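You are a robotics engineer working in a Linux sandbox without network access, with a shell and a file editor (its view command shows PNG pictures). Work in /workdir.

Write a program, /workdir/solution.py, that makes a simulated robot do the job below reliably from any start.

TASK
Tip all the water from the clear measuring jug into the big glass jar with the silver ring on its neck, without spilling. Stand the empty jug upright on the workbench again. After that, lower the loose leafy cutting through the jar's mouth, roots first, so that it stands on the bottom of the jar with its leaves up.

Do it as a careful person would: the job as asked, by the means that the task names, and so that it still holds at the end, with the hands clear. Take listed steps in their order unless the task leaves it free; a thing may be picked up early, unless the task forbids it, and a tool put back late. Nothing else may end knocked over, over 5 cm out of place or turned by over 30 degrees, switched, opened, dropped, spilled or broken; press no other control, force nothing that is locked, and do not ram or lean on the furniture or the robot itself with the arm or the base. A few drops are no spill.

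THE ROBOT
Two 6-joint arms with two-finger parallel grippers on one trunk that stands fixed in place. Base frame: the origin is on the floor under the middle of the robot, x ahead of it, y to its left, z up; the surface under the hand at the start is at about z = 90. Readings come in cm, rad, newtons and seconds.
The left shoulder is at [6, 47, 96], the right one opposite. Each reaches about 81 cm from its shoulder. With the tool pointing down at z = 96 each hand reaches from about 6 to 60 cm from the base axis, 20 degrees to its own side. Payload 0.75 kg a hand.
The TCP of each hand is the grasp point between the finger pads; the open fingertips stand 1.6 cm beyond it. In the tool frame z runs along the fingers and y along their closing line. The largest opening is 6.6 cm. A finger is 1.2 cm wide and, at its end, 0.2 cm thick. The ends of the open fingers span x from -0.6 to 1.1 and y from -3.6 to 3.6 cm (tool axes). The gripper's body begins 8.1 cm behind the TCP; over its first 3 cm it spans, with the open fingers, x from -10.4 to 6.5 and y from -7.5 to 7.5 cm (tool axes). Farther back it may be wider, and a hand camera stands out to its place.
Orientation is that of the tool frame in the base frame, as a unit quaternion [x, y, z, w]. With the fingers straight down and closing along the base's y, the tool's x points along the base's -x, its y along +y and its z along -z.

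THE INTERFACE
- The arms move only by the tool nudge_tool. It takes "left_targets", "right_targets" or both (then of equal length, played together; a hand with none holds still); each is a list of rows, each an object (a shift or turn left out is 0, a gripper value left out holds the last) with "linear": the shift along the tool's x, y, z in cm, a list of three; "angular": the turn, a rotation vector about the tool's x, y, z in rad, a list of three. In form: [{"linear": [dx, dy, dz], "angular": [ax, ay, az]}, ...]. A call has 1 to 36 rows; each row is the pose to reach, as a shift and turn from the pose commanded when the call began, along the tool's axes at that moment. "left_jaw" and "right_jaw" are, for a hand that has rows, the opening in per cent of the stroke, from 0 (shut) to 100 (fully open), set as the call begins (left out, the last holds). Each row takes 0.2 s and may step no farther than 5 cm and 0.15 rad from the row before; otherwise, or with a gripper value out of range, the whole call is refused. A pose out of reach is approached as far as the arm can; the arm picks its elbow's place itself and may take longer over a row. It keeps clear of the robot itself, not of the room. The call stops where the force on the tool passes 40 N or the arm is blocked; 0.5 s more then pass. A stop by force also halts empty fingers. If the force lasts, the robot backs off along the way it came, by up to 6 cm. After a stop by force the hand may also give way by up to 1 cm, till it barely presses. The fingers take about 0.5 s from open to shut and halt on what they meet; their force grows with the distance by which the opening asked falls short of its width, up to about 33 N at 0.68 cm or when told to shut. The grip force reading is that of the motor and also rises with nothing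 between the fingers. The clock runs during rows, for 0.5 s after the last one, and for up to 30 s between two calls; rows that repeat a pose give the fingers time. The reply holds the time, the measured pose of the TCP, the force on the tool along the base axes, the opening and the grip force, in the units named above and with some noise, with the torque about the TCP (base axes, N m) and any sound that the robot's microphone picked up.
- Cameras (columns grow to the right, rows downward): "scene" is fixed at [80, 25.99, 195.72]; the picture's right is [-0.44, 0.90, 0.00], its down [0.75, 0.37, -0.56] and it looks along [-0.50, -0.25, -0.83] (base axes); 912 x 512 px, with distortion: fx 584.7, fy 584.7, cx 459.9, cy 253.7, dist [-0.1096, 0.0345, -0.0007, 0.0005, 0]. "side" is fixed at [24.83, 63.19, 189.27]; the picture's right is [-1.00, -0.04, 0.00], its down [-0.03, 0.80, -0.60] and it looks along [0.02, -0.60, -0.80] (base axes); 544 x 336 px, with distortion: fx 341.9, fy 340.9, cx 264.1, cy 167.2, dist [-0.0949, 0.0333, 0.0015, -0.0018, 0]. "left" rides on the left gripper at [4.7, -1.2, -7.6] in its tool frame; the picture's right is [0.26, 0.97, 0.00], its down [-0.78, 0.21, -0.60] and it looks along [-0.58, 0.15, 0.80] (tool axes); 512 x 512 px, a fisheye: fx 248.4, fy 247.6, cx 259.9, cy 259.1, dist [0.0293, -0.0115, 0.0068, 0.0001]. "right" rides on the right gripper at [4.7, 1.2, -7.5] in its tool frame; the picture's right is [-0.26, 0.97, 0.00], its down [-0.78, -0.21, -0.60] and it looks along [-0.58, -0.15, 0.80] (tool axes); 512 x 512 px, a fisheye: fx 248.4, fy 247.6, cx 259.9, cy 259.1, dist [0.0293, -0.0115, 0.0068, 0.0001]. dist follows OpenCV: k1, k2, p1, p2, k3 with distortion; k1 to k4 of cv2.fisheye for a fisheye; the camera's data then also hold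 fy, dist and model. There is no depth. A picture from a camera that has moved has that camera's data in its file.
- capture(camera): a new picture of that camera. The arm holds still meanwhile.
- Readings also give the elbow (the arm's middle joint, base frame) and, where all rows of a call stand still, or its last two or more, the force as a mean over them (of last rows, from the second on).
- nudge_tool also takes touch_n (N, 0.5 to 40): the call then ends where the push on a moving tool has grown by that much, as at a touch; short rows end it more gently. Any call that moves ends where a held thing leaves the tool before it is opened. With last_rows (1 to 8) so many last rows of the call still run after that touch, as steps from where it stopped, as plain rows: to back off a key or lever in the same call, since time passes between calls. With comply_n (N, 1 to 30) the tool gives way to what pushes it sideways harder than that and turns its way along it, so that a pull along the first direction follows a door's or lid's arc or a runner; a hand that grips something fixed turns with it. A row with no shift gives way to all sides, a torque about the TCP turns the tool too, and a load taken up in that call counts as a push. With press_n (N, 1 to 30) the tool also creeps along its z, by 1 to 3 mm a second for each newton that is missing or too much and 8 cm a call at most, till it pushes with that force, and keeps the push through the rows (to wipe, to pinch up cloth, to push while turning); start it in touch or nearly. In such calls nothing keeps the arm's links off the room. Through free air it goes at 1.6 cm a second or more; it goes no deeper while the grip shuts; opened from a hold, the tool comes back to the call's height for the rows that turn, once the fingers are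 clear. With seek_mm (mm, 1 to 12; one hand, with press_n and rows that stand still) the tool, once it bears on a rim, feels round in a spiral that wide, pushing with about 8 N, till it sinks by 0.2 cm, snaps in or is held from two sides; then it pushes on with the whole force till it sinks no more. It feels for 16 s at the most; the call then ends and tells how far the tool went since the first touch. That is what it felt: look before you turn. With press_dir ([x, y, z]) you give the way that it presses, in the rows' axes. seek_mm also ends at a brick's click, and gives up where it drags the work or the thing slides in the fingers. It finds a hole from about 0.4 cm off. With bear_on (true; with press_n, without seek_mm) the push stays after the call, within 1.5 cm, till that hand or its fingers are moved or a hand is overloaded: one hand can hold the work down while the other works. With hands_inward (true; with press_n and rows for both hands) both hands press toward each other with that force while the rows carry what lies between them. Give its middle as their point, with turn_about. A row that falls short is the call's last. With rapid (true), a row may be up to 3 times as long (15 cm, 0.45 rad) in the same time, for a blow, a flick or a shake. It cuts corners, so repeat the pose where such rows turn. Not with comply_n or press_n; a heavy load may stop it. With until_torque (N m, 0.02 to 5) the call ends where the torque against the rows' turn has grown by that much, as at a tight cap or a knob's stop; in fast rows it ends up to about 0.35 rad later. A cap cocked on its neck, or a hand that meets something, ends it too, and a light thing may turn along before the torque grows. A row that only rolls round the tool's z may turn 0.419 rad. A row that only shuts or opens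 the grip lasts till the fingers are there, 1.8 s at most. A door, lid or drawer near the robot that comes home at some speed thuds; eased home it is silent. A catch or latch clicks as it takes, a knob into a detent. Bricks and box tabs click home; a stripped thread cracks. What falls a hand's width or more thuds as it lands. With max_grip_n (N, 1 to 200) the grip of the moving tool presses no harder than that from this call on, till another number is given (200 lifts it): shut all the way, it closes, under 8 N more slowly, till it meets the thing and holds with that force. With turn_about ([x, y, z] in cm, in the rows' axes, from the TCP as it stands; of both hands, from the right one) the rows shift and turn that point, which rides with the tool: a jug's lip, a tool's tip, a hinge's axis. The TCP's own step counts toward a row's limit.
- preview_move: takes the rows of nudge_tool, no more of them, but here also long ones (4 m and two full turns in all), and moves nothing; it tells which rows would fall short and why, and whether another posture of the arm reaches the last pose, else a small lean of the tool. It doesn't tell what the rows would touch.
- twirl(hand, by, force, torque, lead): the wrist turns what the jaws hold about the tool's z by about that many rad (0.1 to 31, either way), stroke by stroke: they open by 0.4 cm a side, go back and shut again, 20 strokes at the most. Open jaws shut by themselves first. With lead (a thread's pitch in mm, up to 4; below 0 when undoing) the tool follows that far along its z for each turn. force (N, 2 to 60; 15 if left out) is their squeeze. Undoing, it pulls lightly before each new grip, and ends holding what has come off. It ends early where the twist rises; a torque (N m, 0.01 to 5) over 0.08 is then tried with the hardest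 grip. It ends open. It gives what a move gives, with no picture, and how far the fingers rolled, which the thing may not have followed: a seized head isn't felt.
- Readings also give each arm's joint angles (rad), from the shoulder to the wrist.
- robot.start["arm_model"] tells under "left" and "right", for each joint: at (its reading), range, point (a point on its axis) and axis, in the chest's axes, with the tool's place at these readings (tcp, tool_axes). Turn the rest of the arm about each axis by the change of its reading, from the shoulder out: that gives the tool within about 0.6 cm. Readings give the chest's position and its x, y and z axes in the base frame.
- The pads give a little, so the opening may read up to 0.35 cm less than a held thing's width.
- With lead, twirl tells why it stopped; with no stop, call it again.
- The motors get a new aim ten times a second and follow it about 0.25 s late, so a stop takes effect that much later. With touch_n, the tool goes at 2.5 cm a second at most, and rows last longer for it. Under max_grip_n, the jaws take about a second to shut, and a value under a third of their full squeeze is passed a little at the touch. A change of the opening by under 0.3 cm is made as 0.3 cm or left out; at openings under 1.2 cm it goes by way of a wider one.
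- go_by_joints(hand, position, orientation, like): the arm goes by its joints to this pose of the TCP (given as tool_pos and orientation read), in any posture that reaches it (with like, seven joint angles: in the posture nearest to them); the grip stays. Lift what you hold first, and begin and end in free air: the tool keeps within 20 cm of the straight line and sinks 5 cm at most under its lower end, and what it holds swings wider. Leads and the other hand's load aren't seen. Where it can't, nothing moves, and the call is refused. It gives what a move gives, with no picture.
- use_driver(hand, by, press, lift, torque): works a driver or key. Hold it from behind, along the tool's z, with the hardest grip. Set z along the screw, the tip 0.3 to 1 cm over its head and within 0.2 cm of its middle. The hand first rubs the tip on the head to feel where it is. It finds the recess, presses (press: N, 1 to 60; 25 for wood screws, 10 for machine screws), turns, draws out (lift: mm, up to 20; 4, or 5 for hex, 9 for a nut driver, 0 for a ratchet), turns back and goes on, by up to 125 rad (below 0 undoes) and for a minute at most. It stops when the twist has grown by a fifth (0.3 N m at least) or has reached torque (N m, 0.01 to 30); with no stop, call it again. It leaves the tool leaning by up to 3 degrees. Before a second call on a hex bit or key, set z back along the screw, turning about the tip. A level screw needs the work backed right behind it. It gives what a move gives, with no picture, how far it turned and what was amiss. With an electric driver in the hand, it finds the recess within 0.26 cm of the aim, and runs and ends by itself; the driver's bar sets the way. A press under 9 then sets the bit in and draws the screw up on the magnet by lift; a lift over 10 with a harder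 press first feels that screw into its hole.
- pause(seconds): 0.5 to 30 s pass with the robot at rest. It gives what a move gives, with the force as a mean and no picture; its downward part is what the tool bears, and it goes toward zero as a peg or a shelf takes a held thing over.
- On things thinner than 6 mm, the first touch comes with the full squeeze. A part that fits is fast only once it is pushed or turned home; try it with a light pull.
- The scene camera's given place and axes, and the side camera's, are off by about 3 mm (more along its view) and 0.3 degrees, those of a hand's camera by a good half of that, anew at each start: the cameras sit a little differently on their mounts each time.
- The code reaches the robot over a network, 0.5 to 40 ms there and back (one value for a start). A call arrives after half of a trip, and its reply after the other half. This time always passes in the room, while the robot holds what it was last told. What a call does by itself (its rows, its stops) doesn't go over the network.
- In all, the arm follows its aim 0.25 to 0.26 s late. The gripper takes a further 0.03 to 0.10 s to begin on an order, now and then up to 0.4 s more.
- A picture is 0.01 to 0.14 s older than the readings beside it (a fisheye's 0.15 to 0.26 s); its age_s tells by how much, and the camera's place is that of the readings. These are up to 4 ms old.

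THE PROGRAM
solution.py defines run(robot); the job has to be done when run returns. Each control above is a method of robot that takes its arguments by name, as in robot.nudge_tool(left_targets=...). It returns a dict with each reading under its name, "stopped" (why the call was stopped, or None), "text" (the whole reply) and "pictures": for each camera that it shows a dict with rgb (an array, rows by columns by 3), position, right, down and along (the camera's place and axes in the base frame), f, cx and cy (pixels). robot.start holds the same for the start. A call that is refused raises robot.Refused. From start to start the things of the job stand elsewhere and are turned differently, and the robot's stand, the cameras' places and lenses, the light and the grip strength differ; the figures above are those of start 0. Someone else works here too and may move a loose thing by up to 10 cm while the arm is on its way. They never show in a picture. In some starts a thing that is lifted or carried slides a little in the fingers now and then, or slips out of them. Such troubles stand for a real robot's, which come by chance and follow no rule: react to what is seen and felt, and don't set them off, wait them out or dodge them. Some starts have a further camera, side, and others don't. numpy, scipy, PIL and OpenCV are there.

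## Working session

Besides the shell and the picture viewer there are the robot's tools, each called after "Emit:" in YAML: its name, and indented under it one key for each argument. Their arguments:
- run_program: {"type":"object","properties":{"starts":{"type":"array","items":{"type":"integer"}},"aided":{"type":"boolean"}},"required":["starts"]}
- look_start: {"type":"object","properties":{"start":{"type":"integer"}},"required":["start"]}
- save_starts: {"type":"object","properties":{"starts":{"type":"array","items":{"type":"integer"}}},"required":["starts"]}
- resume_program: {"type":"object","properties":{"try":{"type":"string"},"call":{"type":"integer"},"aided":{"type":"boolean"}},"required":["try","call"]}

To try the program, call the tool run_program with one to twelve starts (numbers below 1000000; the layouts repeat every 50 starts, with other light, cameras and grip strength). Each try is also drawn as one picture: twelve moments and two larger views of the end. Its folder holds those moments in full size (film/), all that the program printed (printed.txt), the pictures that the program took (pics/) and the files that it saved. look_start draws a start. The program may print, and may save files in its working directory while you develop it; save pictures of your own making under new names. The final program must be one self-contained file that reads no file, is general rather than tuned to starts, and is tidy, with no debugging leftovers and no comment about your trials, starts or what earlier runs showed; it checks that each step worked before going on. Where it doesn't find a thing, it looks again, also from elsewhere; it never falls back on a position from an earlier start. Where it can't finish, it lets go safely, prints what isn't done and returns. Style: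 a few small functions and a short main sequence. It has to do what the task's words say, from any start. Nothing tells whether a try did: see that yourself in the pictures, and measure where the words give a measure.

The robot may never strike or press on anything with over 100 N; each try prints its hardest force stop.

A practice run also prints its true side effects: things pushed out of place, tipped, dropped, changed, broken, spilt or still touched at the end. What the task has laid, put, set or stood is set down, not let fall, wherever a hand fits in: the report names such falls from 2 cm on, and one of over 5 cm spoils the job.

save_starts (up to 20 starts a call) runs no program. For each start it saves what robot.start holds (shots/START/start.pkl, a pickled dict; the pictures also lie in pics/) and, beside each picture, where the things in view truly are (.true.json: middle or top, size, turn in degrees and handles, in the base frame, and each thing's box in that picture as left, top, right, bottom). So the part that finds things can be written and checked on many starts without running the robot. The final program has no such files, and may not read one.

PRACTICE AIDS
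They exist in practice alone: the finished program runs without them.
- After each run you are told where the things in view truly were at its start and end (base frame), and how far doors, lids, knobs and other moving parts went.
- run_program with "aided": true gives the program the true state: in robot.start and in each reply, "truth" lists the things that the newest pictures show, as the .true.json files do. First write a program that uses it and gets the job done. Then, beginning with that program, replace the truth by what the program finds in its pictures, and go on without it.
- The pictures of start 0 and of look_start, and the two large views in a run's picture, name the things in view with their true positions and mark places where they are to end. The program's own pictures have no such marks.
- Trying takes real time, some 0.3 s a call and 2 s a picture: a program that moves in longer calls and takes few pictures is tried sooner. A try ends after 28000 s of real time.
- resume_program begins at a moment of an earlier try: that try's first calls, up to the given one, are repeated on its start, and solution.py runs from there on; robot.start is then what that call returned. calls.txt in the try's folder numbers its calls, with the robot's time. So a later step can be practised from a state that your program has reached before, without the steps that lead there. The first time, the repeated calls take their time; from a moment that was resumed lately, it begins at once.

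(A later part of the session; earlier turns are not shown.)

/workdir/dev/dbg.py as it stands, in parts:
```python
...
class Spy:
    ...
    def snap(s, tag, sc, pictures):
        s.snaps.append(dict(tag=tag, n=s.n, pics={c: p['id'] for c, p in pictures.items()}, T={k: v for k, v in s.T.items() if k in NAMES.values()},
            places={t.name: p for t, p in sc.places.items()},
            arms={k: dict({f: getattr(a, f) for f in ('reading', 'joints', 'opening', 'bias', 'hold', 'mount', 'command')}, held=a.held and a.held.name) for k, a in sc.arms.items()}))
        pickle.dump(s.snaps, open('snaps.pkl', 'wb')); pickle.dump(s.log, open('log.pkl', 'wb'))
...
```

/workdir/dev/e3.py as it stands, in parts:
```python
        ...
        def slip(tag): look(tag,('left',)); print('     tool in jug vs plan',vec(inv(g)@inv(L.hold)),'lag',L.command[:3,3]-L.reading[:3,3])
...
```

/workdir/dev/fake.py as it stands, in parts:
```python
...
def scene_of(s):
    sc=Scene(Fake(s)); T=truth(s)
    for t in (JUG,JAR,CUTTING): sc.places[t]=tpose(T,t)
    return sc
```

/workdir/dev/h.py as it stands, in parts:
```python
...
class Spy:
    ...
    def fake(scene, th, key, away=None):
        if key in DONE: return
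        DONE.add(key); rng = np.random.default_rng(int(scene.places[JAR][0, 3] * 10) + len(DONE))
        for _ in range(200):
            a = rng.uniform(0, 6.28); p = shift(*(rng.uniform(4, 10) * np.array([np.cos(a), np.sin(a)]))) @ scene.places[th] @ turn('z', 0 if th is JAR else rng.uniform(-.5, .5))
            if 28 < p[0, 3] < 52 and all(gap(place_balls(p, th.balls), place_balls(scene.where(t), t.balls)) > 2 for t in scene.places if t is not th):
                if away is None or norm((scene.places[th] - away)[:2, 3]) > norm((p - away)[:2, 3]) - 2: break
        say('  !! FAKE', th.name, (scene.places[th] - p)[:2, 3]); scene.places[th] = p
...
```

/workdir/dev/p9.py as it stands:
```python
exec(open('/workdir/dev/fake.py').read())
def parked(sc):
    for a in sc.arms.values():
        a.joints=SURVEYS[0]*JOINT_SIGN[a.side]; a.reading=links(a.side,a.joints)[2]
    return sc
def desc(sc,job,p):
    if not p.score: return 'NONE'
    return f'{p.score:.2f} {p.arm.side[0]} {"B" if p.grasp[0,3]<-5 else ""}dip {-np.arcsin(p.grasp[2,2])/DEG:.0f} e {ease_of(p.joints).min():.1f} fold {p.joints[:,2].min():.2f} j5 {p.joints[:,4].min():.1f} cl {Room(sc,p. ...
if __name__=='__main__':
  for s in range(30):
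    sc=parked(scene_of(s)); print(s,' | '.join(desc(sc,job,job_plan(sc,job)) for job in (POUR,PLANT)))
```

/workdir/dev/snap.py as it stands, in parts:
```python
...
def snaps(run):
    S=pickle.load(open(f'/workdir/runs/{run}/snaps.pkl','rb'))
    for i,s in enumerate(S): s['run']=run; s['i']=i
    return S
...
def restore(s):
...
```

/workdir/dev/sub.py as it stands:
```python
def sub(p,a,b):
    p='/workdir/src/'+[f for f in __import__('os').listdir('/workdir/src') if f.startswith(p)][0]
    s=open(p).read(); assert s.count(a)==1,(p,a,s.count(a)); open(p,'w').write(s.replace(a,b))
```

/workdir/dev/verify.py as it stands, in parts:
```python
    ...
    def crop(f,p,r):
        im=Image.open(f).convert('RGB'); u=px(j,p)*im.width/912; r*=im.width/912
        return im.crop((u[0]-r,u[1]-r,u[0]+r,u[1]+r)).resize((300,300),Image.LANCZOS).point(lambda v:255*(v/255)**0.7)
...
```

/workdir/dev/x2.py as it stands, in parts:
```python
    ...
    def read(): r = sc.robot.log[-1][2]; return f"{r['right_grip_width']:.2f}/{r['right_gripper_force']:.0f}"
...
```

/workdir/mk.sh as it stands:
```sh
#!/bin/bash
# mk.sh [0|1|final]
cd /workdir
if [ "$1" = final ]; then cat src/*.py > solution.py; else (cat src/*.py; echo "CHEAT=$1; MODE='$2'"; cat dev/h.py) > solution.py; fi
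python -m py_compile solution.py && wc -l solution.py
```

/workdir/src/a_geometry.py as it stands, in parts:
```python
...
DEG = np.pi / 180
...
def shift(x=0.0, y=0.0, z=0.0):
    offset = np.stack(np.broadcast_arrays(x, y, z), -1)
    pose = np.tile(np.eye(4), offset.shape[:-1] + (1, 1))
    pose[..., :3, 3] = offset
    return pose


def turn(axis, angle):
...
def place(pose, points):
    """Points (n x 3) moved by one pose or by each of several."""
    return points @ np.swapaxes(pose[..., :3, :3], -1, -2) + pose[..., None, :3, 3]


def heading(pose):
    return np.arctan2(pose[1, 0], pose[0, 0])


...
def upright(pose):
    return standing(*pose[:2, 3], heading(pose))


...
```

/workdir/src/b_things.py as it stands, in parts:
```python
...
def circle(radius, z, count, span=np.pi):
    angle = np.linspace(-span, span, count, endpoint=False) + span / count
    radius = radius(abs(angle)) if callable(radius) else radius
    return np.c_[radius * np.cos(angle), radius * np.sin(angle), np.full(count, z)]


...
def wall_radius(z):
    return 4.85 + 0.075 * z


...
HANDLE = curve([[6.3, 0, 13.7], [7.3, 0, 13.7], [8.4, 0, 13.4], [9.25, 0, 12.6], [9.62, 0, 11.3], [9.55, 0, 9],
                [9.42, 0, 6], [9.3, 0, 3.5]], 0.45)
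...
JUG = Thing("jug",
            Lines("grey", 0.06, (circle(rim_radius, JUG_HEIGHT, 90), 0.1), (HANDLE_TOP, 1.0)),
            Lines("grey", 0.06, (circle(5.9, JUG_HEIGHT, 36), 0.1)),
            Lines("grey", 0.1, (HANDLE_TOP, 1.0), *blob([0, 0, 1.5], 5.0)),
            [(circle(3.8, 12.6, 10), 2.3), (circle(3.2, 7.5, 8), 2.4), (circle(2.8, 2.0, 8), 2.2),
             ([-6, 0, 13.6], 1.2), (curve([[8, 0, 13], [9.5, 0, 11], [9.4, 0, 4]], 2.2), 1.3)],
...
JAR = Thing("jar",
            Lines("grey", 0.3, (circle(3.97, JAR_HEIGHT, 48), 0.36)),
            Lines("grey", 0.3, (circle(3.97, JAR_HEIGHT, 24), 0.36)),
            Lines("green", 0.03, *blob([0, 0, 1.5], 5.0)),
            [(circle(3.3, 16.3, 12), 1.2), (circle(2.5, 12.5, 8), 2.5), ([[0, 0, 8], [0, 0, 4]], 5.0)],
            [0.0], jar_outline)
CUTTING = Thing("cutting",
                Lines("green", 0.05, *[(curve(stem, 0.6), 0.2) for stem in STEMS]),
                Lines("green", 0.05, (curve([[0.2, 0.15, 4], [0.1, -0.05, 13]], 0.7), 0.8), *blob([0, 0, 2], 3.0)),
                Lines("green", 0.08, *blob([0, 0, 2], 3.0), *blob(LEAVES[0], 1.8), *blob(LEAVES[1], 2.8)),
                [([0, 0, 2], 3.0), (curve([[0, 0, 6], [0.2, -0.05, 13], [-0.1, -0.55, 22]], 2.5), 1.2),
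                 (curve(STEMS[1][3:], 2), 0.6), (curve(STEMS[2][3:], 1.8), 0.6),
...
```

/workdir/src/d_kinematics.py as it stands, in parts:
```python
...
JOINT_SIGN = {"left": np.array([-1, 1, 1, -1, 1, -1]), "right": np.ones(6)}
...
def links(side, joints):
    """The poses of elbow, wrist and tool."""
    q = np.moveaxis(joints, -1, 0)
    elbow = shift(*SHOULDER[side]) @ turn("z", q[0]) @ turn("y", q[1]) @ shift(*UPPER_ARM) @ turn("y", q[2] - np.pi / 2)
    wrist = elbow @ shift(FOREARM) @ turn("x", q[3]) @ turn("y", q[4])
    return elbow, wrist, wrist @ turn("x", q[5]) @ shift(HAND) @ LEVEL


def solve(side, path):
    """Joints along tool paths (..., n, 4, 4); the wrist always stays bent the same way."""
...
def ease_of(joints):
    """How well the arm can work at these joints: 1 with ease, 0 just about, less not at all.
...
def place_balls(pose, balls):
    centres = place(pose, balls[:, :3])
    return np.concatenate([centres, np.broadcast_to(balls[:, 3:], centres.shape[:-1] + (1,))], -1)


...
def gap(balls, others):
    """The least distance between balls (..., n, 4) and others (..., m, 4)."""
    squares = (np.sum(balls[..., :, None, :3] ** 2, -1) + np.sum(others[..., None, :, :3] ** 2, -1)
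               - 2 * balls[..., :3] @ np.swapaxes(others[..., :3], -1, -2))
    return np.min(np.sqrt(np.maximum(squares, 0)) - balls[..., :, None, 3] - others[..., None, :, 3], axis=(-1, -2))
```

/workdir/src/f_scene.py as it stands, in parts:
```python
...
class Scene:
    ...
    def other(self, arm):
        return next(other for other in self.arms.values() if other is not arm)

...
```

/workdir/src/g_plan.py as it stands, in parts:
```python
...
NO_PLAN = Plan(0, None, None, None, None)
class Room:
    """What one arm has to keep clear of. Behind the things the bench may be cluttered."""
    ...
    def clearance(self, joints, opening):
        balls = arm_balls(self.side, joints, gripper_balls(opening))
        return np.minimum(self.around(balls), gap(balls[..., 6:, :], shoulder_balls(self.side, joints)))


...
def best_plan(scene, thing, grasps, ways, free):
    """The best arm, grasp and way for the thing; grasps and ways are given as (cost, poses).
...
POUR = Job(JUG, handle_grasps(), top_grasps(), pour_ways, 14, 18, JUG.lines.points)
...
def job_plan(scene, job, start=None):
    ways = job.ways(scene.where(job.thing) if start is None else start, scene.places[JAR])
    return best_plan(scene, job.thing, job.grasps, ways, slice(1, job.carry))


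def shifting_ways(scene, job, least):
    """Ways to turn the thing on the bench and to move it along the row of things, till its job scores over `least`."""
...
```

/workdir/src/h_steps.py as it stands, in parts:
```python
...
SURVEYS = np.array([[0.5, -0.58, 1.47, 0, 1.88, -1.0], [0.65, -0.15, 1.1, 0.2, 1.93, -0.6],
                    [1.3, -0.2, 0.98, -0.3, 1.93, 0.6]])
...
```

```bash
cd /workdir; cat dev/fake.py; cat > dev/slip.py <<'E'
"""Plan scores after the thing has been dropped upright somewhere along its way."""
exec(open('/workdir/dev/fake.py').read())
import sys,time
def parked(sc):
    for a in sc.arms.values():
        a.joints=SURVEYS[0]*JOINT_SIGN[a.side]; a.reading=links(a.side,a.joints)[2]
    return sc
def true_gap(thing,pose,jar):
    if thing is JUG: pts=np.vstack([circle(wall_radius(12)+.1,12,40),circle(rim_radius,14.4,40)*[.93,.93,1],HANDLE+[.5,0,0]])
    else: pts=circle(2.9,2,20)
    return norm(place(pose,pts)[:,:2]-jar[:2,3],axis=1).min()-4.9
def cases(job,starts,step=2):
    for s in starts:
        sc=parked(scene_of(s)); p=job_plan(sc,job)
        if not p.score: continue
        for k in range(3,job.carry,step):
            pose=upright(p.way[k]); g=true_gap(job.thing,pose,sc.places[JAR])
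            if g>0.3:
                sc.places[job.thing]=pose; yield s,k,g,p.way[k][2,3]-90,sc
def shifted(sc,job,score):
    ways=shifting_ways(sc,job,3*score)
    return len(ways),(best_plan(sc,job.thing,job.loose_grasps,ways,slice(0)) if ways else NO_PLAN)
if __name__=='__main__':
    job=eval(sys.argv[1]); n=bad=0
    for s,k,g,h,sc in cases(job,eval(sys.argv[2])):
        p=job_plan(sc,job); n+=1
        if p.score<.06:
            w,q=shifted(sc,job,p.score); bad+=not(p.score or q.score)
            print(s,k,f'gap {g:.1f} h {h:.0f} score {p.score:.2f} ways {w} shift {q.score:.2f}',flush=True)
    print(n,'cases',bad,'without plan')
E
(time python dev/slip.py POUR "range(30)") > /tmp/s1 2>&1 & (time python dev/slip.py PLANT "range(30)") > /tmp/s2 2>&1; wait; cat /tmp/s1 /tmp/s2
```

```text
exec(open('/workdir/dev/lib.py').read())
class Fake:
    def __init__(s,st): s.start=start(st)
def scene_of(s):
    sc=Scene(Fake(s)); T=truth(s)
    for t in (JUG,JAR,CUTTING): sc.places[t]=tpose(T,t)
    return sc
162 cases 0 without plan

real	0m15.240s
user	0m13.248s
sys	0m1.490s
9 3 gap 23.5 h 6 score 0.02 ways 84 shift 0.21
9 5 gap 14.5 h 6 score 0.02 ways 78 shift 0.35
9 7 gap 5.6 h 12 score 0.02 ways 77 shift 0.25
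26 5 gap 4.1 h 16 score 0.06 ways 0 shift 0.00
71 cases 0 without plan

real	0m36.060s
user	0m32.940s
sys	0m2.904s
```

```bash
cd /workdir; cat > dev/slip2.py <<'E'
"""Plans for things put at random, also close to the jar."""
__name__='x'; exec(open('/workdir/dev/slip.py').read())
def randoms(job,starts,count,seed=0):
    for s in starts:
        rng=np.random.default_rng(s+100*seed); sc=parked(scene_of(s)); p=job_plan(sc,job); home=sc.places[job.thing]
        way=p.way[:job.carry] if p.score else [home]; n=0
        while n<count:
            w=upright(way[rng.integers(len(way))]); pose=shift(*rng.normal(0,3,2))@w@turn('z',rng.normal(0,.4))
            g=true_gap(job.thing,pose,sc.places[JAR]); other=JUG if job.thing is CUTTING else CUTTING
            front=min(sc.places[JAR][0,3],sc.places[other][0,3],home[0,3])
            if g>.5 and front-5<pose[0,3]<max(sc.places[JAR][0,3],home[0,3])+3 and gap(place_balls(pose,job.thing.balls),place_balls(sc.places[other],other.balls))>0:
                sc.places[job.thing]=pose; n+=1; yield s,n,g,sc
if len(sys.argv)>1:
    job=eval(sys.argv[1]); n=bad=low=0
    for s,k,g,sc in randoms(job,eval(sys.argv[2]),8):
        p=job_plan(sc,job); n+=1
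        if p.score<.06:
            w,q=shifted(sc,job,p.score); bad+=not(p.score or q.score); low+=1
            if not q.score: print(s,k,f'gap {g:.1f} score {p.score:.2f} ways {w} shift {q.score:.2f}',sc.places[job.thing][:2,3].round(),round(heading(sc.places[job.thing])/DEG),'jar',sc.places[JAR][:2,3].round(),flush=True)
    print(n,'cases',low,'low',bad,'without plan')
E
(time python dev/slip2.py POUR "range(30)") > /tmp/s1 2>&1 & (time python dev/slip2.py PLANT "range(30)") > /tmp/s2 2>&1; wait; cat /tmp/s1 /tmp/s2
```

```text
240 cases 29 low 0 without plan

real	2m37.798s
user	2m20.640s
sys	0m16.641s
26 2 gap 6.4 score 0.05 ways 0 shift 0.00 [ 62. -17.] -90 jar [56. -4.]
240 cases 10 low 0 without plan

real	1m30.182s
user	1m23.491s
sys	0m5.220s
```

```bash
cd /workdir; cat > dev/slip3.py <<'E'
exec(open('/workdir/dev/snap.py').read())
S=snaps('038_start32')
for i in 9,11,13:
    sc,P=restore(S[i]); sc.tried=[]
    for a in sc.arms.values(): a.joints=SURVEYS[0]*JOINT_SIGN[a.side]; a.reading=links(a.side,a.joints)[2]
    print({t.name:(p[:2,3].round(1),round(heading(p)/DEG)) for t,p in sc.places.items()})
    job=POUR; print('score',job_plan(sc,job).score)
    ways=shifting_ways(sc,job,0); print('ways',len(ways),ways and best_plan(sc,JUG,job.loose_grasps,ways,slice(0)).score)
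    others=np.vstack([place_balls(p,t.balls) for t,p in sc.places.items() if t is not JUG]); print('gap',gap(place_balls(sc.places[JUG],JUG.balls),others))
    for name,G in ('handle',job.grasps),('top',job.loose_grasps):
      for arm in sc.arms.values():
        room=Room(sc,arm.side,but=JUG); out=[]
        for c,g in G:
            j=solve(arm.side,np.array([sc.places[JUG]@g@shift(z=-7),sc.places[JUG]@g]))
            out.append(f'{ease_of(j).min():.1f}/{room.clearance(j,3.0).min():.1f}')
        if i==9: print(name,arm.side,*out)
E
python dev/slip3.py
```

```text
{'jar': (array([40.8,  6.3]), 0), 'jug': (array([33.9, 18.7]), -77), 'cutting': (array([ 30.9, -14.1]), 112)}
score 0
ways 47 0
gap -0.9332329672110555
handle left 1.9/-1.3 -1.2/-4.8 2.1/-1.2 -1.2/-4.6 2.2/-1.2 -1.2/-4.4 2.4/-1.2 -1.1/-4.1 2.5/-1.2 -1.1/-3.8 2.3/-1.1 -1.1/-3.6 2.2/-1.1 -1.0/-3.6 2.1/-1.0 -1.0/-3.6 1.9/-1.0 -0.9/-3.6 1.8/-0.9 -0.8/-3.6
handle right 1.0/-1.3 -1.7/-3.0 1.0/-1.2 -1.7/-2.8 0.9/-1.2 -1.6/-2.8 0.8/-1.2 -1.6/-3.1 0.7/-1.2 -1.5/-2.9 0.5/-1.1 -1.4/-2.9 0.4/-1.1 -1.3/-3.1 0.3/-1.0 -1.2/-3.0 0.2/-1.0 -1.1/-2.6 0.1/-0.9 -0.9/-2.7
top left -2.1/-2.4 -2.1/-2.4 -1.5/-1.9 -1.5/-1.4 -0.9/-1.9 -0.9/-1.8 0.1/-2.0 0.1/-1.9 1.0/-1.4 1.1/-1.3 1.6/-1.3 2.4/-0.7
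top right 0.1/-3.1 0.1/-3.1 -0.2/-2.8 -0.2/-2.8 -0.2/-2.4 -0.2/-2.4 -0.2/-2.6 -0.2/-2.6 -0.3/-1.4 -0.3/-1.4 -0.9/0.3 -0.9/0.3
{'jar': (array([40.9,  6.8]), 0), 'jug': (array([34. , 18.6]), -83), 'cutting': (array([ 31.2, -13. ]), 111)}
score 0
ways 35 0
gap -0.20168681120028342
{'jar': (array([40.9,  6.8]), 2), 'jug': (array([33.9, 18.6]), -88), 'cutting': (array([ 31.3, -12.8]), 110)}
score 0.22849501473675624
ways 35 0
gap 0.7178551317712998
```

```bash
cd /workdir; cat > dev/mouth.py <<'E'
"""Scene and hand camera crops round the jar's mouth at given looks (counted from the end)."""
import sys,glob,json,numpy as np
from PIL import Image,ImageDraw
def pics(d,c): return sorted(glob.glob(f'{d}/pics/*_{c}.png'),key=lambda f:int(f.split('/')[-1].split('_')[0]))
def px(j,p):
    q=np.array([j['right'],j['down'],j['along']])@(np.array(p)-j['position'])
    if j.get('model')=='fisheye': r=np.hypot(*q[:2]); return q[:2]/r*np.arctan2(r,q[2])*j['f']+[j['cx'],j['cy']],np.linalg.norm(q)
    x=q[:2]/q[2]; return x*(1+j['dist'][0]*x@x)*j['f']+[j['cx'],j['cy']],np.linalg.norm(q)
rows=[]
for d,jar,cam,idx in eval(sys.argv[1]):
    row=Image.new('RGB',(250*6,250))
    for n,i in enumerate(idx):
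        f=pics('runs/'+d,cam)[i]; j=json.load(open(f[:-3]+'json')); u,dist=px(j,[*jar,107.4]); r=9*j['f']/dist
        row.paste(Image.open(f).convert('RGB').crop((u[0]-r,u[1]-r,u[0]+r,u[1]+r)).resize((250,250),Image.LANCZOS),(250*n,0))
        ImageDraw.Draw(row).text((250*n+4,4),f'{d} {i}',fill='yellow')
    rows.append(np.array(row))
Image.fromarray(np.vstack(rows)).save('pics/a.png')
E
python dev/mouth.py "[('037_start32',(40.9,7),'right',[-13,-12,-9,-8,-5,-4]),('037_start36',(38.1,3.2),'left',[-10,-9,-8,-6,-5,-4])]"
python - <<'E'
import glob,json
for d,c,idx in ('037_start32','left',range(-15,-3)),('037_start36','right',range(-11,-3)):
    P=sorted(glob.glob(f'/workdir/runs/{d}/pics/*_{c}.json'),key=lambda f:int(f.split('/')[-1].split('_')[0]))
    print(d,[(i,round(json.load(open(P[i]))['position'][2],1)) for i in idx])
E
```

```text
037_start32 [(-15, 127.7), (-14, 127.5), (-13, 126.0), (-12, 125.4), (-11, 128.9), (-10, 127.0), (-9, 126.3), (-8, 125.4), (-7, 129.2), (-6, 127.2), (-5, 126.1), (-4, 124.5)]
037_start36 [(-11, 126.6), (-10, 125.1), (-9, 124.7), (-8, 123.6), (-7, 127.3), (-6, 125.1), (-5, 124.6), (-4, 122.5)]
```

View /workdir/pics/a.png

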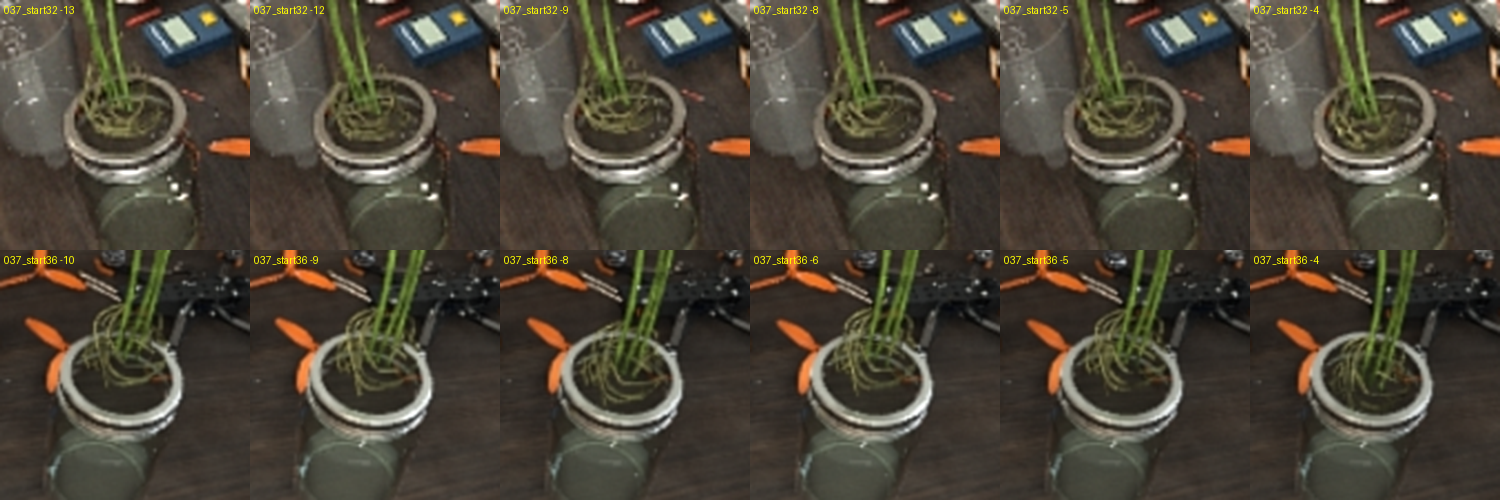

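```bash
cd /workdir; python - <<'E'
import sys; sys.path.insert(0,'dev')
from sub import sub
sub('g','''            score = bound[w, g] * min((clear - (-0.5 if holder else 0.5)) / 2, 1)
''','''            score = bound[w, g] * np.interp(clear, [-0.5, -0.4, 1.5] if holder else [-0.4, 0.6, 2.5], [0, 0.05, 1])
''')
E
python dev/slip3.py | grep -v "^handle\|^top"; python dev/p9.py > /tmp/new; mv src src_new; cp -r src_v9 src; python dev/p9.py > /tmp/old; rm -r src; mv src_new src; diff /tmp/old /tmp/new; ./mk.sh 0
```

```text
{'jar': (array([40.8,  6.3]), 0), 'jug': (array([33.9, 18.7]), -77), 'cutting': (array([ 30.9, -14.1]), 112)}
score 0
ways 47 0
gap -0.9332329672110555
{'jar': (array([40.9,  6.8]), 0), 'jug': (array([34. , 18.6]), -83), 'cutting': (array([ 31.2, -13. ]), 111)}
score 0.015726359393418016
ways 36 0
gap -0.20168681120028342
{'jar': (array([40.9,  6.8]), 2), 'jug': (array([33.9, 18.6]), -88), 'cutting': (array([ 31.3, -12.8]), 110)}
score 0.22849501473675624
ways 35 0
gap 0.7178551317712998
1336 solution.py
```

Emit:
run_program:
  starts: [112,113,114,115,116,117,118,119,120,121]
  aided: true

```text
start 112: the program ran to its end; ended at 327 s after 251 calls; force stops 0; side effects: none; picture: runs/039_start112/film.png
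truly, at the start (base frame, cm): measuring jug middle [42.5, 22.6, 97.2], turned 180.0 degrees; big mason jar middle [44.3, -1.6, 98.7], turned 67.0 degrees; workbench top top [63.5, -23.0, 90.0], turned -90.0 degrees; pothos cutting middle [35.8, -22.3, 103.9], turned -53.0 degrees; mason jar top [44.3, -1.6, 90.4], turned 67.0 degrees; bottle opener middle [40.5, 55.4, 90.6], turned -146.0 degrees; case clip middle [52.8, 57.1, 91.3], turned to -0.0 degrees (shut 0.0, open 90.0); pliers middle [56.4, -49.1, 90.8], turned -90.0 degrees; second drone motor middle [56.7, -31.2, 91.9], turned to -0.0 degrees (shut 0.0, open 360.0); 9 mm heat-shrink tube middle [61.2, 52.9, 90.6], turned -90.0 degrees; 9 mm heat-shrink tube middle [61.1, 53.9, 90.6], turned -90.0 degrees; 9 mm heat-shrink tube middle [61.1, 54.9, 90.6], turned -90.0 degrees; 9 mm heat-shrink tube middle [61.2, 55.9, 90.6], turned -90.0 degrees; 9 mm heat-shrink tube middle [61.2, 56.9, 90.6], turned -90.0 degrees; 9 mm heat-shrink tube middle [61.2, 57.9, 90.6], turned -90.0 degrees; 9 mm heat-shrink tube middle [61.1, 59.6, 90.6], turned -90.0 degrees
truly, at the end (base frame, cm): measuring jug middle [42.4, 22.7, 97.2], turned 180.0 degrees; big mason jar middle [44.3, -1.6, 98.7], turned 67.0 degrees; workbench top top [63.5, -23.0, 90.0], turned -90.0 degrees; pothos cutting middle [43.0, 2.7, 104.3], turned -97.0 degrees; mason jar top [44.3, -1.6, 90.4], turned 67.0 degrees; bottle opener middle [40.5, 55.4, 90.6], turned -146.0 degrees
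truly, parts that move: case clip turns from 0 (shut) to 90 (open) degrees: -0 at the start, -0 to -0 on the way, -0 at the end; second drone motor turns from 0 (shut) to 360 (open) degrees: -0 at the start, -0 to -0 on the way, -0 at the end; kitchen scale tare button slides from 0 (shut) to 2 (open) mm: -0 at the start, -0 to -0 on the way, -0 at the end; key ring turns from -5 (shut) to 150 (open) degrees: -0.5 at the start, -0.5 to -0.5 on the way, -0.5 at the end; second drone motor turns from 0 (shut) to 360 (open) degrees: -0 at the start, -0 to -0 on the way, -0 at the end; second drone motor turns from 0 (shut) to 360 (open) degrees: -0 at the start, -0 to -0 on the way, -0 at the end; second drone motor turns from 0 (shut) to 360 (open) degrees: -0 at the start, -0 to -0 on the way, -0 at the end; second drone motor turns from 0 (shut) to 360 (open) degrees: -0 at the start, -0 to -0 on the way, -0 at the end

start 113: the program ran to its end; ended at 309 s after 241 calls; force stops 0; side effects: none; picture: runs/039_start113/film.png
truly, at the start (base frame, cm): measuring jug middle [38.0, 30.2, 97.2], turned 6.0 degrees; big mason jar middle [43.8, 6.5, 98.7], turned -80.0 degrees; workbench top top [63.5, -18.0, 90.0], turned -90.0 degrees; pothos cutting middle [41.0, -23.0, 103.9], turned -47.0 degrees; mason jar top [43.8, 6.5, 90.4], turned -80.0 degrees; bottle opener middle [40.5, 60.4, 90.6], turned -146.0 degrees; pliers middle [56.4, -44.1, 90.8], turned -90.0 degrees; case clip middle [52.8, 62.1, 91.3], turned to -0.0 degrees (shut 0.0, open 90.0); 4 mm heat-shrink tube middle [55.8, 57.6, 90.7], turned -90.0 degrees; 4 mm heat-shrink tube middle [56.0, 58.1, 90.7], turned -90.0 degrees; 4 mm heat-shrink tube middle [56.0,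 57.4, 90.4], turned -90.0 degrees; 4 mm heat-shrink tube middle [56.1, 58.5, 90.7], turned -90.0 degrees; 4 mm heat-shrink tube middle [56.0, 58.9, 90.7], turned -90.0 degrees; 4 mm heat-shrink tube middle [56.1, 59.3, 90.7], turned -90.0 degrees; 4 mm heat-shrink tube middle [56.0, 59.7, 90.7], turned -90.0 degrees; kitchen scale tare button middle [58.9, 31.5, 91.9], slid to -0.0 (shut 0.0, open 0.2)
truly, at the end (base frame, cm): measuring jug middle [37.6, 30.8, 97.2], turned 0.0 degrees; big mason jar middle [43.8, 6.5, 98.7], turned -80.0 degrees; workbench top top [63.5, -18.0, 90.0], turned -90.0 degrees; pothos cutting middle [41.6, 11.0, 104.3], turned -90.0 degrees; jar ring middle [43.8, 6.5, 106.6], turned -80.0 degrees; bottle opener middle [40.5, 60.4, 90.6], turned -146.0 degrees
truly, parts that move: case clip turns from 0 (shut) to 90 (open) degrees: -0 at the start, -0 to -0 on the way, -0 at the end; kitchen scale tare button slides from 0 (shut) to 2 (open) mm: -0 at the start, -0 to -0 on the way, -0 at the end; second drone motor turns from 0 (shut) to 360 (open) degrees: -0 at the start, -0 to -0 on the way, -0 at the end; second drone motor turns from 0 (shut) to 360 (open) degrees: -0 at the start, -0 to -0 on the way, -0 at the end; second drone motor turns from 0 (shut) to 360 (open) degrees: -0 at the start, -0 to -0 on the way, -0 at the end; second drone motor turns from 0 (shut) to 360 (open) degrees: -0 at the start, -0 to -0 on the way, -0 at the end; fan rotor turns from 0 (shut) to 360 (open) degrees: -0 at the start, -0 to -0 on the way, -0 at the end

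start 114: the program ran to its end; ended at 371 s after 283 calls; force stops 0; side effects: none; picture: runs/039_start114/film.png
truly, at the start (base frame, cm): measuring jug middle [31.0, 36.7, 97.2], turned 75.0 degrees; big mason jar middle [33.1, 6.1, 98.7], turned -49.0 degrees; workbench top top [58.5, -18.0, 90.0], turned -90.0 degrees; pothos cutting middle [35.5, -23.6, 103.9], turned 15.0 degrees; mason jar top [33.1, 6.1, 90.4], turned -49.0 degrees; bottle opener middle [35.5, 60.4, 90.6], turned -146.0 degrees; pliers middle [51.4, -44.1, 90.8], turned -90.0 degrees; case clip middle [47.8, 62.1, 91.3], turned to -0.0 degrees (shut 0.0, open 90.0); kitchen scale tare button middle [53.9, 31.5, 91.9], slid to -0.0 (shut 0.0, open 0.2); sponge middle [58.0, -53.5, 91.6]; 9 mm heat-shrink tube middle [56.2, 57.9, 90.6], turned -90.0 degrees; second drone motor middle [51.7, -26.2, 91.9], turned to -0.0 degrees (shut 0.0, open 360.0); 9 mm heat-shrink tube middle [56.1, 58.9, 90.6], turned -90.0 degrees; 9 mm heat-shrink tube middle [56.1, 59.9, 90.6], turned -90.0 degrees; 9 mm heat-shrink tube middle [56.2, 60.9, 90.6], turned -90.0 degrees; 9 mm heat-shrink tube middle [56.2, 61.9, 90.6], turned -90.0 degrees
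truly, at the end (base frame, cm): measuring jug middle [31.2, 36.6, 97.2], turned 77.0 degrees; big mason jar middle [33.1, 6.1, 98.7], turned -49.0 degrees; workbench top top [58.5, -18.0, 90.0], turned -90.0 degrees; pothos cutting middle [30.4, 9.9, 104.3], turned -73.0 degrees; jar ring middle [33.1, 6.1, 106.6], turned -49.0 degrees; bottle opener middle [35.5, 60.4, 90.6], turned -146.0 degrees; pliers middle [51.4, -44.1, 90.8], turned -90.0 degrees
truly, parts that move: case clip turns from 0 (shut) to 90 (open) degrees: -0 at the start, -0 to -0 on the way, -0 at the end; kitchen scale tare button slides from 0 (shut) to 2 (open) mm: -0 at the start, -0 to -0 on the way, -0 at the end; second drone motor turns from 0 (shut) to 360 (open) degrees: -0 at the start, -0 to -0 on the way, -0 at the end; key ring turns from -5 (shut) to 150 (open) degrees: -0.5 at the start, -0.5 to -0.5 on the way, -0.5 at the end; second drone motor turns from 0 (shut) to 360 (open) degrees: -0 at the start, -0 to -0 on the way, -0 at the end; second drone motor turns from 0 (shut) to 360 (open) degrees: -0 at the start, -0 to -0 on the way, -0 at the end; second drone motor turns from 0 (shut) to 360 (open) degrees: -0 at the start, -0 to -0 on the way, -0 at the end; second drone motor turns from 0 (shut) to 360 (open) degrees: -0 at the start, -0 to -0 on the way, -0 at the end

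start 115: the program ran to its end; ended at 331 s after 253 calls; force stops 0; side effects: none; picture: runs/039_start115/film.png
truly, at the start (base frame, cm): measuring jug middle [40.6, 24.0, 97.2], turned 14.0 degrees; big mason jar middle [39.3, 2.3, 98.7], turned 54.0 degrees; workbench top top [68.5, -18.0, 90.0], turned -90.0 degrees; pothos cutting middle [44.9, -11.9, 103.9], turned -179.0 degrees; mason jar top [39.3, 2.3, 90.4], turned 54.0 degrees; bottle opener middle [45.5, 60.4, 90.6], turned -146.0 degrees; key ring middle [48.7, 62.5, 90.3], turned to -0.5 degrees (shut -5.0, open 150.0); pliers middle [61.4, -44.1, 90.8], turned -90.0 degrees; case clip middle [57.8, 62.1, 91.3], turned to -0.0 degrees (shut 0.0, open 90.0); 4 mm heat-shrink tube middle [60.8, 57.6, 90.7], turned -90.0 degrees; 4 mm heat-shrink tube middle [61.0, 58.1, 90.7], turned -90.0 degrees; 4 mm heat-shrink tube middle [61.1, 58.5, 90.7], turned -90.0 degrees; 4 mm heat-shrink tube middle [61.0, 58.9, 90.7], turned -90.0 degrees; 4 mm heat-shrink tube middle [61.1, 59.3, 90.7], turned -90.0 degrees; 4 mm heat-shrink tube middle [61.0, 59.7, 90.7], turned -90.0 degrees; 4 mm heat-shrink tube middle [60.9, 60.1, 90.7], turned -89.0 degrees
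truly, at the end (base frame, cm): measuring jug middle [40.2, 23.8, 97.2], turned 18.0 degrees; big mason jar middle [39.3, 2.3, 98.7], turned 54.0 degrees; workbench top top [68.5, -18.0, 90.0], turned -90.0 degrees; pothos cutting middle [42.5, 6.2, 104.3], turned -153.0 degrees; mason jar top [39.3, 2.3, 90.4], turned 54.0 degrees; jar ring middle [39.3, 2.3, 106.6], turned 54.0 degrees
truly, parts that move: key ring turns from -5 (shut) to 150 (open) degrees: -0.5 at the start, -0.5 to -0.5 on the way, -0.5 at the end; case clip turns from 0 (shut) to 90 (open) degrees: -0 at the start, -0 to -0 on the way, -0 at the end; second drone motor turns from 0 (shut) to 360 (open) degrees: -0 at the start, -0 to -0 on the way, -0 at the end; kitchen scale tare button slides from 0 (shut) to 2 (open) mm: -0 at the start, -0 to -0 on the way, -0 at the end; second drone motor turns from 0 (shut) to 360 (open) degrees: -0 at the start, -0 to -0 on the way, -0 at the end; second drone motor turns from 0 (shut) to 360 (open) degrees: -0 at the start, -0 to -0 on the way, -0 at the end

start 116: the program ran to its end; ended at 546 s after 452 calls; force stops 0; side effects: none; picture: runs/039_start116/film.png
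truly, at the start (base frame, cm): measuring jug middle [33.0, 14.8, 97.2], turned 179.0 degrees; big mason jar middle [29.8, -8.7, 98.7], turned 50.0 degrees; workbench top top [58.5, -18.0, 90.0], turned -90.0 degrees; pothos cutting middle [32.5, -29.2, 103.9], turned 113.0 degrees; mason jar top [29.8, -8.7, 90.4], turned 50.0 degrees; bottle opener middle [35.5, 60.4, 90.6], turned -146.0 degrees; key ring middle [38.7, 62.5, 90.3], turned to -0.5 degrees (shut -5.0, open 150.0); pliers middle [51.4, -44.1, 90.8], turned -90.0 degrees; case clip middle [47.8, 62.1, 91.3], turned to -0.0 degrees (shut 0.0, open 90.0); 4 mm heat-shrink tube middle [50.8, 57.6, 90.7], turned -90.0 degrees; 4 mm heat-shrink tube middle [51.0, 58.9, 90.7], turned -90.0 degrees; 4 mm heat-shrink tube middle [50.7, 60.9, 90.7], turned -90.0 degrees; 4 mm heat-shrink tube middle [51.0, 61.8, 90.7], turned -89.0 degrees; 4 mm heat-shrink tube middle [50.7, 62.6, 90.7], turned -89.0 degrees; kitchen scale tare button middle [53.9, 31.5, 91.9], slid to -0.0 (shut 0.0, open 0.2); sponge middle [58.0, -53.5, 91.6]
truly, at the end (base frame, cm): measuring jug middle [33.3, 14.6, 97.2], turned -179.0 degrees; big mason jar middle [29.8, -8.7, 98.7], turned 50.0 degrees; workbench top top [58.5, -18.0, 90.0], turned -90.0 degrees; pothos cutting middle [34.6, -9.0, 104.3], turned 161.0 degrees; jar ring middle [29.8, -8.7, 106.6], turned 50.0 degrees; bottle opener middle [35.5, 60.4, 90.6], turned -146.0 degrees; pliers middle [51.4, -44.1, 90.8], turned -90.0 degrees; key ring middle [38.7, 62.5, 90.3], turned to -0.5 degrees (shut -5.0, open 150.0); second drone motor middle [51.7, -26.2, 91.9], turned to -0.0 degrees (shut 0.0, open 360.0)
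truly, parts that move: key ring turns from -5 (shut) to 150 (open) degrees: -0.5 at the start, -0.5 to -0.5 on the way, -0.5 at the end; case clip turns from 0 (shut) to 90 (open) degrees: -0 at the start, -0 to -0 on the way, -0 at the end; kitchen scale tare button slides from 0 (shut) to 2 (open) mm: -0 at the start, -0 to -0 on the way, -0 at the end; second drone motor turns from 0 (shut) to 360 (open) degrees: -0 at the start, -0 to -0 on the way, -0 at the end; second drone motor turns from 0 (shut) to 360 (open) degrees: -0 at the start, -0 to -0 on the way, -0 at the end; second drone motor turns from 0 (shut) to 360 (open) degrees: -0 at the start, -0 to -0 on the way, -0 at the end

start 117: the program ran to its end; ended at 368 s after 271 calls; force stops 0; side effects: none; picture: runs/039_start117/film.png
truly, at the start (base frame, cm): measuring jug middle [33.7, 32.4, 97.2], turned -63.0 degrees; big mason jar middle [32.3, 4.6, 98.7], turned 45.0 degrees; workbench top top [58.5, -23.0, 90.0], turned -90.0 degrees; pothos cutting middle [32.7, -36.8, 103.9], turned 105.0 degrees; mason jar top [32.3, 4.6, 90.4], turned 45.0 degrees; bottle opener middle [35.5, 55.4, 90.6], turned -146.0 degrees; key ring middle [38.7, 57.5, 90.3], turned to -0.5 degrees (shut -5.0, open 150.0); case clip middle [47.8, 57.1, 91.3], turned to -0.0 degrees (shut 0.0, open 90.0); pliers middle [51.4, -49.1, 90.8], turned -90.0 degrees; 4 mm heat-shrink tube middle [50.8, 52.6, 90.7], turned -90.0 degrees; 4 mm heat-shrink tube middle [51.0, 53.1, 90.7], turned -90.0 degrees; 4 mm heat-shrink tube middle [51.0, 53.9, 90.7], turned -90.0 degrees; 4 mm heat-shrink tube middle [51.0, 54.7, 90.7], turned -90.0 degrees; 4 mm heat-shrink tube middle [50.9, 55.1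, 90.7], turned -89.0 degrees; 4 mm heat-shrink tube middle [50.8, 55.5, 90.7], turned -90.0 degrees; 4 mm heat-shrink tube middle [51.1, 56.4, 90.7], turned -90.0 degrees
truly, at the end (base frame, cm): measuring jug middle [34.1, 32.6, 97.2], turned -62.0 degrees; big mason jar middle [32.3, 4.6, 98.7], turned 45.0 degrees; workbench top top [58.5, -23.0, 90.0], turned -90.0 degrees; pothos cutting middle [35.8, 8.3, 104.3], turned -159.0 degrees; mason jar top [32.3, 4.6, 90.4], turned 45.0 degrees; jar ring middle [32.3, 4.6, 106.6], turned 45.0 degrees; bottle opener middle [35.5, 55.4, 90.6], turned -146.0 degrees; second drone motor middle [51.7, -31.2, 91.9], turned to -0.0 degrees (shut 0.0, open 360.0); pliers middle [51.4, -49.1, 90.8], turned -90.0 degrees
truly, parts that move: key ring turns from -5 (shut) to 150 (open) degrees: -0.5 at the start, -0.5 to -0.5 on the way, -0.5 at the end; case clip turns from 0 (shut) to 90 (open) degrees: -0 at the start, -0 to -0 on the way, -0 at the end; second drone motor turns from 0 (shut) to 360 (open) degrees: -0 at the start, -0 to -0 on the way, -0 at the end; kitchen scale tare button slides from 0 (shut) to 2 (open) mm: -0 at the start, -0 to -0 on the way, -0 at the end; second drone motor turns from 0 (shut) to 360 (open) degrees: -0 at the start, -0 to -0 on the way, -0 at the end; second drone motor turns from 0 (shut) to 360 (open) degrees: -0 at the start, -0 to -0 on the way, -0 at the end

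start 118: the program ran to its end; ended at 330 s after 251 calls; force stops 0; side effects: none; picture: runs/039_start118/film.png
truly, at the start (base frame, cm): measuring jug middle [42.4, 29.6, 97.2], turned 80.0 degrees; big mason jar middle [31.1, 5.2, 98.7], turned 48.0 degrees; workbench top top [58.5, -18.0, 90.0], turned -90.0 degrees; pothos cutting middle [35.0, -17.5, 103.9], turned -119.0 degrees; mason jar top [31.1, 5.2, 90.4], turned 48.0 degrees; bottle opener middle [35.5, 60.4, 90.6], turned -146.0 degrees; key ring middle [38.7, 62.5, 90.3], turned to -0.5 degrees (shut -5.0, open 150.0); pliers middle [51.4, -44.1, 90.8], turned -90.0 degrees; case clip middle [47.8, 62.1, 91.3], turned to -0.0 degrees (shut 0.0, open 90.0); 4 mm heat-shrink tube middle [50.8, 57.6, 90.7], turned -90.0 degrees; 4 mm heat-shrink tube middle [51.0, 58.1, 90.7], turned -90.0 degrees; 4 mm heat-shrink tube middle [51.0, 57.4, 90.4], turned -90.0 degrees; 4 mm heat-shrink tube middle [51.1, 58.5, 90.7], turned -90.0 degrees; 4 mm heat-shrink tube middle [51.0, 58.9, 90.7], turned -90.0 degrees; 4 mm heat-shrink tube middle [51.1, 59.3, 90.7], turned -90.0 degrees; 4 mm heat-shrink tube middle [51.0, 59.7, 90.7], turned -90.0 degrees
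truly, at the end (base frame, cm): measuring jug middle [42.2, 29.4, 97.2], turned 79.0 degrees; big mason jar middle [31.1, 5.2, 98.7], turned 48.0 degrees; workbench top top [58.5, -18.0, 90.0], turned -90.0 degrees; pothos cutting middle [31.5, 10.3, 104.3], turned -119.0 degrees; mason jar top [31.1, 5.2, 90.4], turned 48.0 degrees; jar ring middle [31.1, 5.2, 106.6], turned 48.0 degrees; pliers middle [51.4, -44.1, 90.8], turned -90.0 degrees
truly, parts that move: key ring turns from -5 (shut) to 150 (open) degrees: -0.5 at the start, -0.5 to -0.5 on the way, -0.5 at the end; case clip turns from 0 (shut) to 90 (open) degrees: -0 at the start, -0 to -0 on the way, -0 at the end; second drone motor turns from 0 (shut) to 360 (open) degrees: -0 at the start, -0 to -0 on the way, -0 at the end; kitchen scale tare button slides from 0 (shut) to 2 (open) mm: -0 at the start, -0 to -0 on the way, -0 at the end; second drone motor turns from 0 (shut) to 360 (open) degrees: -0 at the start, -0 to -0 on the way, -0 at the end; second drone motor turns from 0 (shut) to 360 (open) degrees: -0 at the start, -0 to -0 on the way, -0 at the end; second drone motor turns from 0 (shut) to 360 (open) degrees: -0 at the start, -0 to -0 on the way, -0 at the end

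start 119: the program ran to its end; ended at 349 s after 249 calls; force stops 0; side effects: none; picture: runs/039_start119/film.png
truly, at the start (base frame, cm): measuring jug middle [43.0, 33.0, 97.2], turned -21.0 degrees; big mason jar middle [45.7, 2.9, 98.7], turned 118.0 degrees; workbench top top [63.5, -18.0, 90.0], turned -90.0 degrees; pothos cutting middle [37.1, -18.6, 103.9], turned 108.0 degrees; mason jar top [45.7, 2.9, 90.4], turned 118.0 degrees; bottle opener middle [40.5, 60.4, 90.6], turned -146.0 degrees; pliers middle [56.4, -44.1, 90.8], turned -90.0 degrees; case clip middle [52.8, 62.1, 91.3], turned to -0.0 degrees (shut 0.0, open 90.0); kitchen scale tare button middle [58.9, 31.5, 91.9], slid to -0.0 (shut 0.0, open 0.2); sponge middle [63.0, -53.5, 91.6]; second drone motor middle [56.7, -26.2, 91.9], turned to -0.0 degrees (shut 0.0, open 360.0); 9 mm heat-shrink tube middle [61.1, 58.9, 90.6], turned -90.0 degrees; 9 mm heat-shrink tube middle [61.1, 59.9, 90.6], turned -90.0 degrees; 9 mm heat-shrink tube middle [61.2, 60.9, 90.6], turned -90.0 degrees; 9 mm heat-shrink tube middle [61.2, 61.9, 90.6], turned -90.0 degrees; 9 mm heat-shrink tube middle [61.2, 62.9, 90.6], turned -90.0 degrees
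truly, at the end (base frame, cm): measuring jug middle [43.2, 33.3, 97.2], turned -23.0 degrees; big mason jar middle [45.7, 2.9, 98.7], turned 118.0 degrees; workbench top top [63.5, -18.0, 90.0], turned -90.0 degrees; pothos cutting middle [50.1, 0.5, 104.3], turned 128.0 degrees; mason jar top [45.7, 2.9, 90.4], turned 118.0 degrees
truly, parts that move: case clip turns from 0 (shut) to 90 (open) degrees: -0 at the start, -0 to -0 on the way, -0 at the end; kitchen scale tare button slides from 0 (shut) to 2 (open) mm: -0 at the start, -0 to -0 on the way, -0 at the end; second drone motor turns from 0 (shut) to 360 (open) degrees: -0 at the start, -0 to -0 on the way, -0 at the end; second drone motor turns from 0 (shut) to 360 (open) degrees: -0 at the start, -0 to -0 on the way, -0 at the end; second drone motor turns from 0 (shut) to 360 (open) degrees: -0 at the start, -0 to -0 on the way, -0 at the end; top middle parts cabinet drawer slides from 0 (shut) to 125 (open) mm: 0 at the start, 0 to 0 on the way, 0 at the end

start 120: the program ran to its end; ended at 321 s after 247 calls; force stops 0; side effects: none; picture: runs/039_start120/film.png
truly, at the start (base frame, cm): measuring jug middle [33.6, 33.4, 97.2], turned 100.0 degrees; big mason jar middle [36.8, 6.1, 98.7], turned -151.0 degrees; workbench top top [63.5, -18.0, 90.0], turned -90.0 degrees; pothos cutting middle [43.2, -15.9, 103.9], turned -91.0 degrees; mason jar top [36.8, 6.1, 90.4], turned -151.0 degrees; bottle opener middle [40.5, 60.4, 90.6], turned -146.0 degrees; key ring middle [43.7, 62.5, 90.3], turned to -0.5 degrees (shut -5.0, open 150.0); pliers middle [56.4, -44.1, 90.8], turned -90.0 degrees; case clip middle [52.8, 62.1, 91.3], turned to -0.0 degrees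 (shut 0.0, open 90.0); 4 mm heat-shrink tube middle [55.9, 60.1, 90.7], turned -89.0 degrees; 4 mm heat-shrink tube middle [55.8, 60.5, 90.7], turned -90.0 degrees; 4 mm heat-shrink tube middle [55.7, 60.9, 90.7], turned -90.0 degrees; 4 mm heat-shrink tube middle [56.1, 61.4, 90.7], turned -90.0 degrees; 4 mm heat-shrink tube middle [56.0, 61.8, 90.7], turned -89.0 degrees; 4 mm heat-shrink tube middle [55.8, 62.2, 90.7], turned -89.0 degrees; 4 mm heat-shrink tube middle [55.7, 62.6, 90.7], turned -89.0 degrees
truly, at the end (base frame, cm): measuring jug middle [33.1, 33.9, 97.2], turned 104.0 degrees; big mason jar middle [36.8, 6.1, 98.7], turned -151.0 degrees; workbench top top [63.5, -18.0, 90.0], turned -90.0 degrees; pothos cutting middle [35.7, 11.2, 104.4], turned -97.0 degrees; mason jar top [36.8, 6.1, 90.4], turned -151.0 degrees; jar ring middle [36.8, 6.1, 106.6], turned -151.0 degrees
truly, parts that move: key ring turns from -5 (shut) to 150 (open) degrees: -0.5 at the start, -0.5 to -0.5 on the way, -0.5 at the end; case clip turns from 0 (shut) to 90 (open) degrees: -0 at the start, -0 to -0 on the way, -0 at the end; second drone motor turns from 0 (shut) to 360 (open) degrees: -0 at the start, -0 to -0 on the way, -0 at the end; kitchen scale tare button slides from 0 (shut) to 2 (open) mm: -0 at the start, -0 to -0 on the way, -0 at the end; second drone motor turns from 0 (shut) to 360 (open) degrees: -0 at the start, -0 to -0 on the way, -0 at the end; second drone motor turns from 0 (shut) to 360 (open) degrees: -0 at the start, -0 to -0 on the way, -0 at the end; second drone motor turns from 0 (shut) to 360 (open) degrees: -0 at the start, -0 to -0 on the way, -0 at the end; second drone motor turns from 0 (shut) to 360 (open) degrees: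 -0 at the start, -0 to -0 on the way, -0 at the end

start 121: the program ran to its end; ended at 350 s after 275 calls; force stops 0; side effects: none; picture: runs/039_start121/film.png
truly, at the start (base frame, cm): measuring jug middle [29.0, 28.0, 97.2], turned 115.0 degrees; big mason jar middle [36.5, 5.7, 98.7], turned -115.0 degrees; workbench top top [58.5, -18.0, 90.0], turned -90.0 degrees; pothos cutting middle [29.7, -21.0, 103.9], turned 66.0 degrees; mason jar top [36.5, 5.7, 90.4], turned -115.0 degrees; bottle opener middle [35.5, 60.4, 90.6], turned -146.0 degrees; pliers middle [51.4, -44.1, 90.8], turned -90.0 degrees; case clip middle [47.8, 62.1, 91.3], turned to -0.0 degrees (shut 0.0, open 90.0); kitchen scale tare button middle [53.9, 31.5, 91.9], slid to -0.0 (shut 0.0, open 0.2); sponge middle [58.0, -53.5, 91.6]; 9 mm heat-shrink tube middle [56.2, 57.9, 90.6], turned -90.0 degrees; 9 mm heat-shrink tube middle [56.1, 58.9, 90.6], turned -90.0 degrees; second drone motor middle [51.7, -26.2, 91.9], turned to -0.0 degrees (shut 0.0, open 360.0); 9 mm heat-shrink tube middle [56.1, 59.9, 90.6], turned -90.0 degrees; 9 mm heat-shrink tube middle [56.2, 60.9, 90.6], turned -90.0 degrees; 9 mm heat-shrink tube middle [56.2, 61.9, 90.6], turned -90.0 degrees
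truly, at the end (base frame, cm): measuring jug middle [29.2, 27.8, 97.2], turned 113.0 degrees; big mason jar middle [36.5, 5.7, 98.7], turned -115.0 degrees; workbench top top [58.5, -18.0, 90.0], turned -90.0 degrees; pothos cutting middle [37.5, 0.7, 104.3], turned 76.0 degrees; mason jar top [36.5, 5.7, 90.4], turned -115.0 degrees; jar ring middle [36.5, 5.7, 106.6], turned -115.0 degrees; bottle opener middle [35.5, 60.4, 90.6], turned -146.0 degrees; pliers middle [51.4, -44.1, 90.8], turned -90.0 degrees
truly, parts that move: case clip turns from 0 (shut) to 90 (open) degrees: -0 at the start, -0 to -0 on the way, -0 at the end; kitchen scale tare button slides from 0 (shut) to 2 (open) mm: -0 at the start, -0 to -0 on the way, -0 at the end; second drone motor turns from 0 (shut) to 360 (open) degrees: -0 at the start, -0 to -0 on the way, -0 at the end; key ring turns from -5 (shut) to 150 (open) degrees: -0.5 at the start, -0.5 to -0.5 on the way, -0.5 at the end; second drone motor turns from 0 (shut) to 360 (open) degrees: -0 at the start, -0 to -0 on the way, -0 at the end; second drone motor turns from 0 (shut) to 360 (open) degrees: -0 at the start, -0 to -0 on the way, -0 at the end
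```

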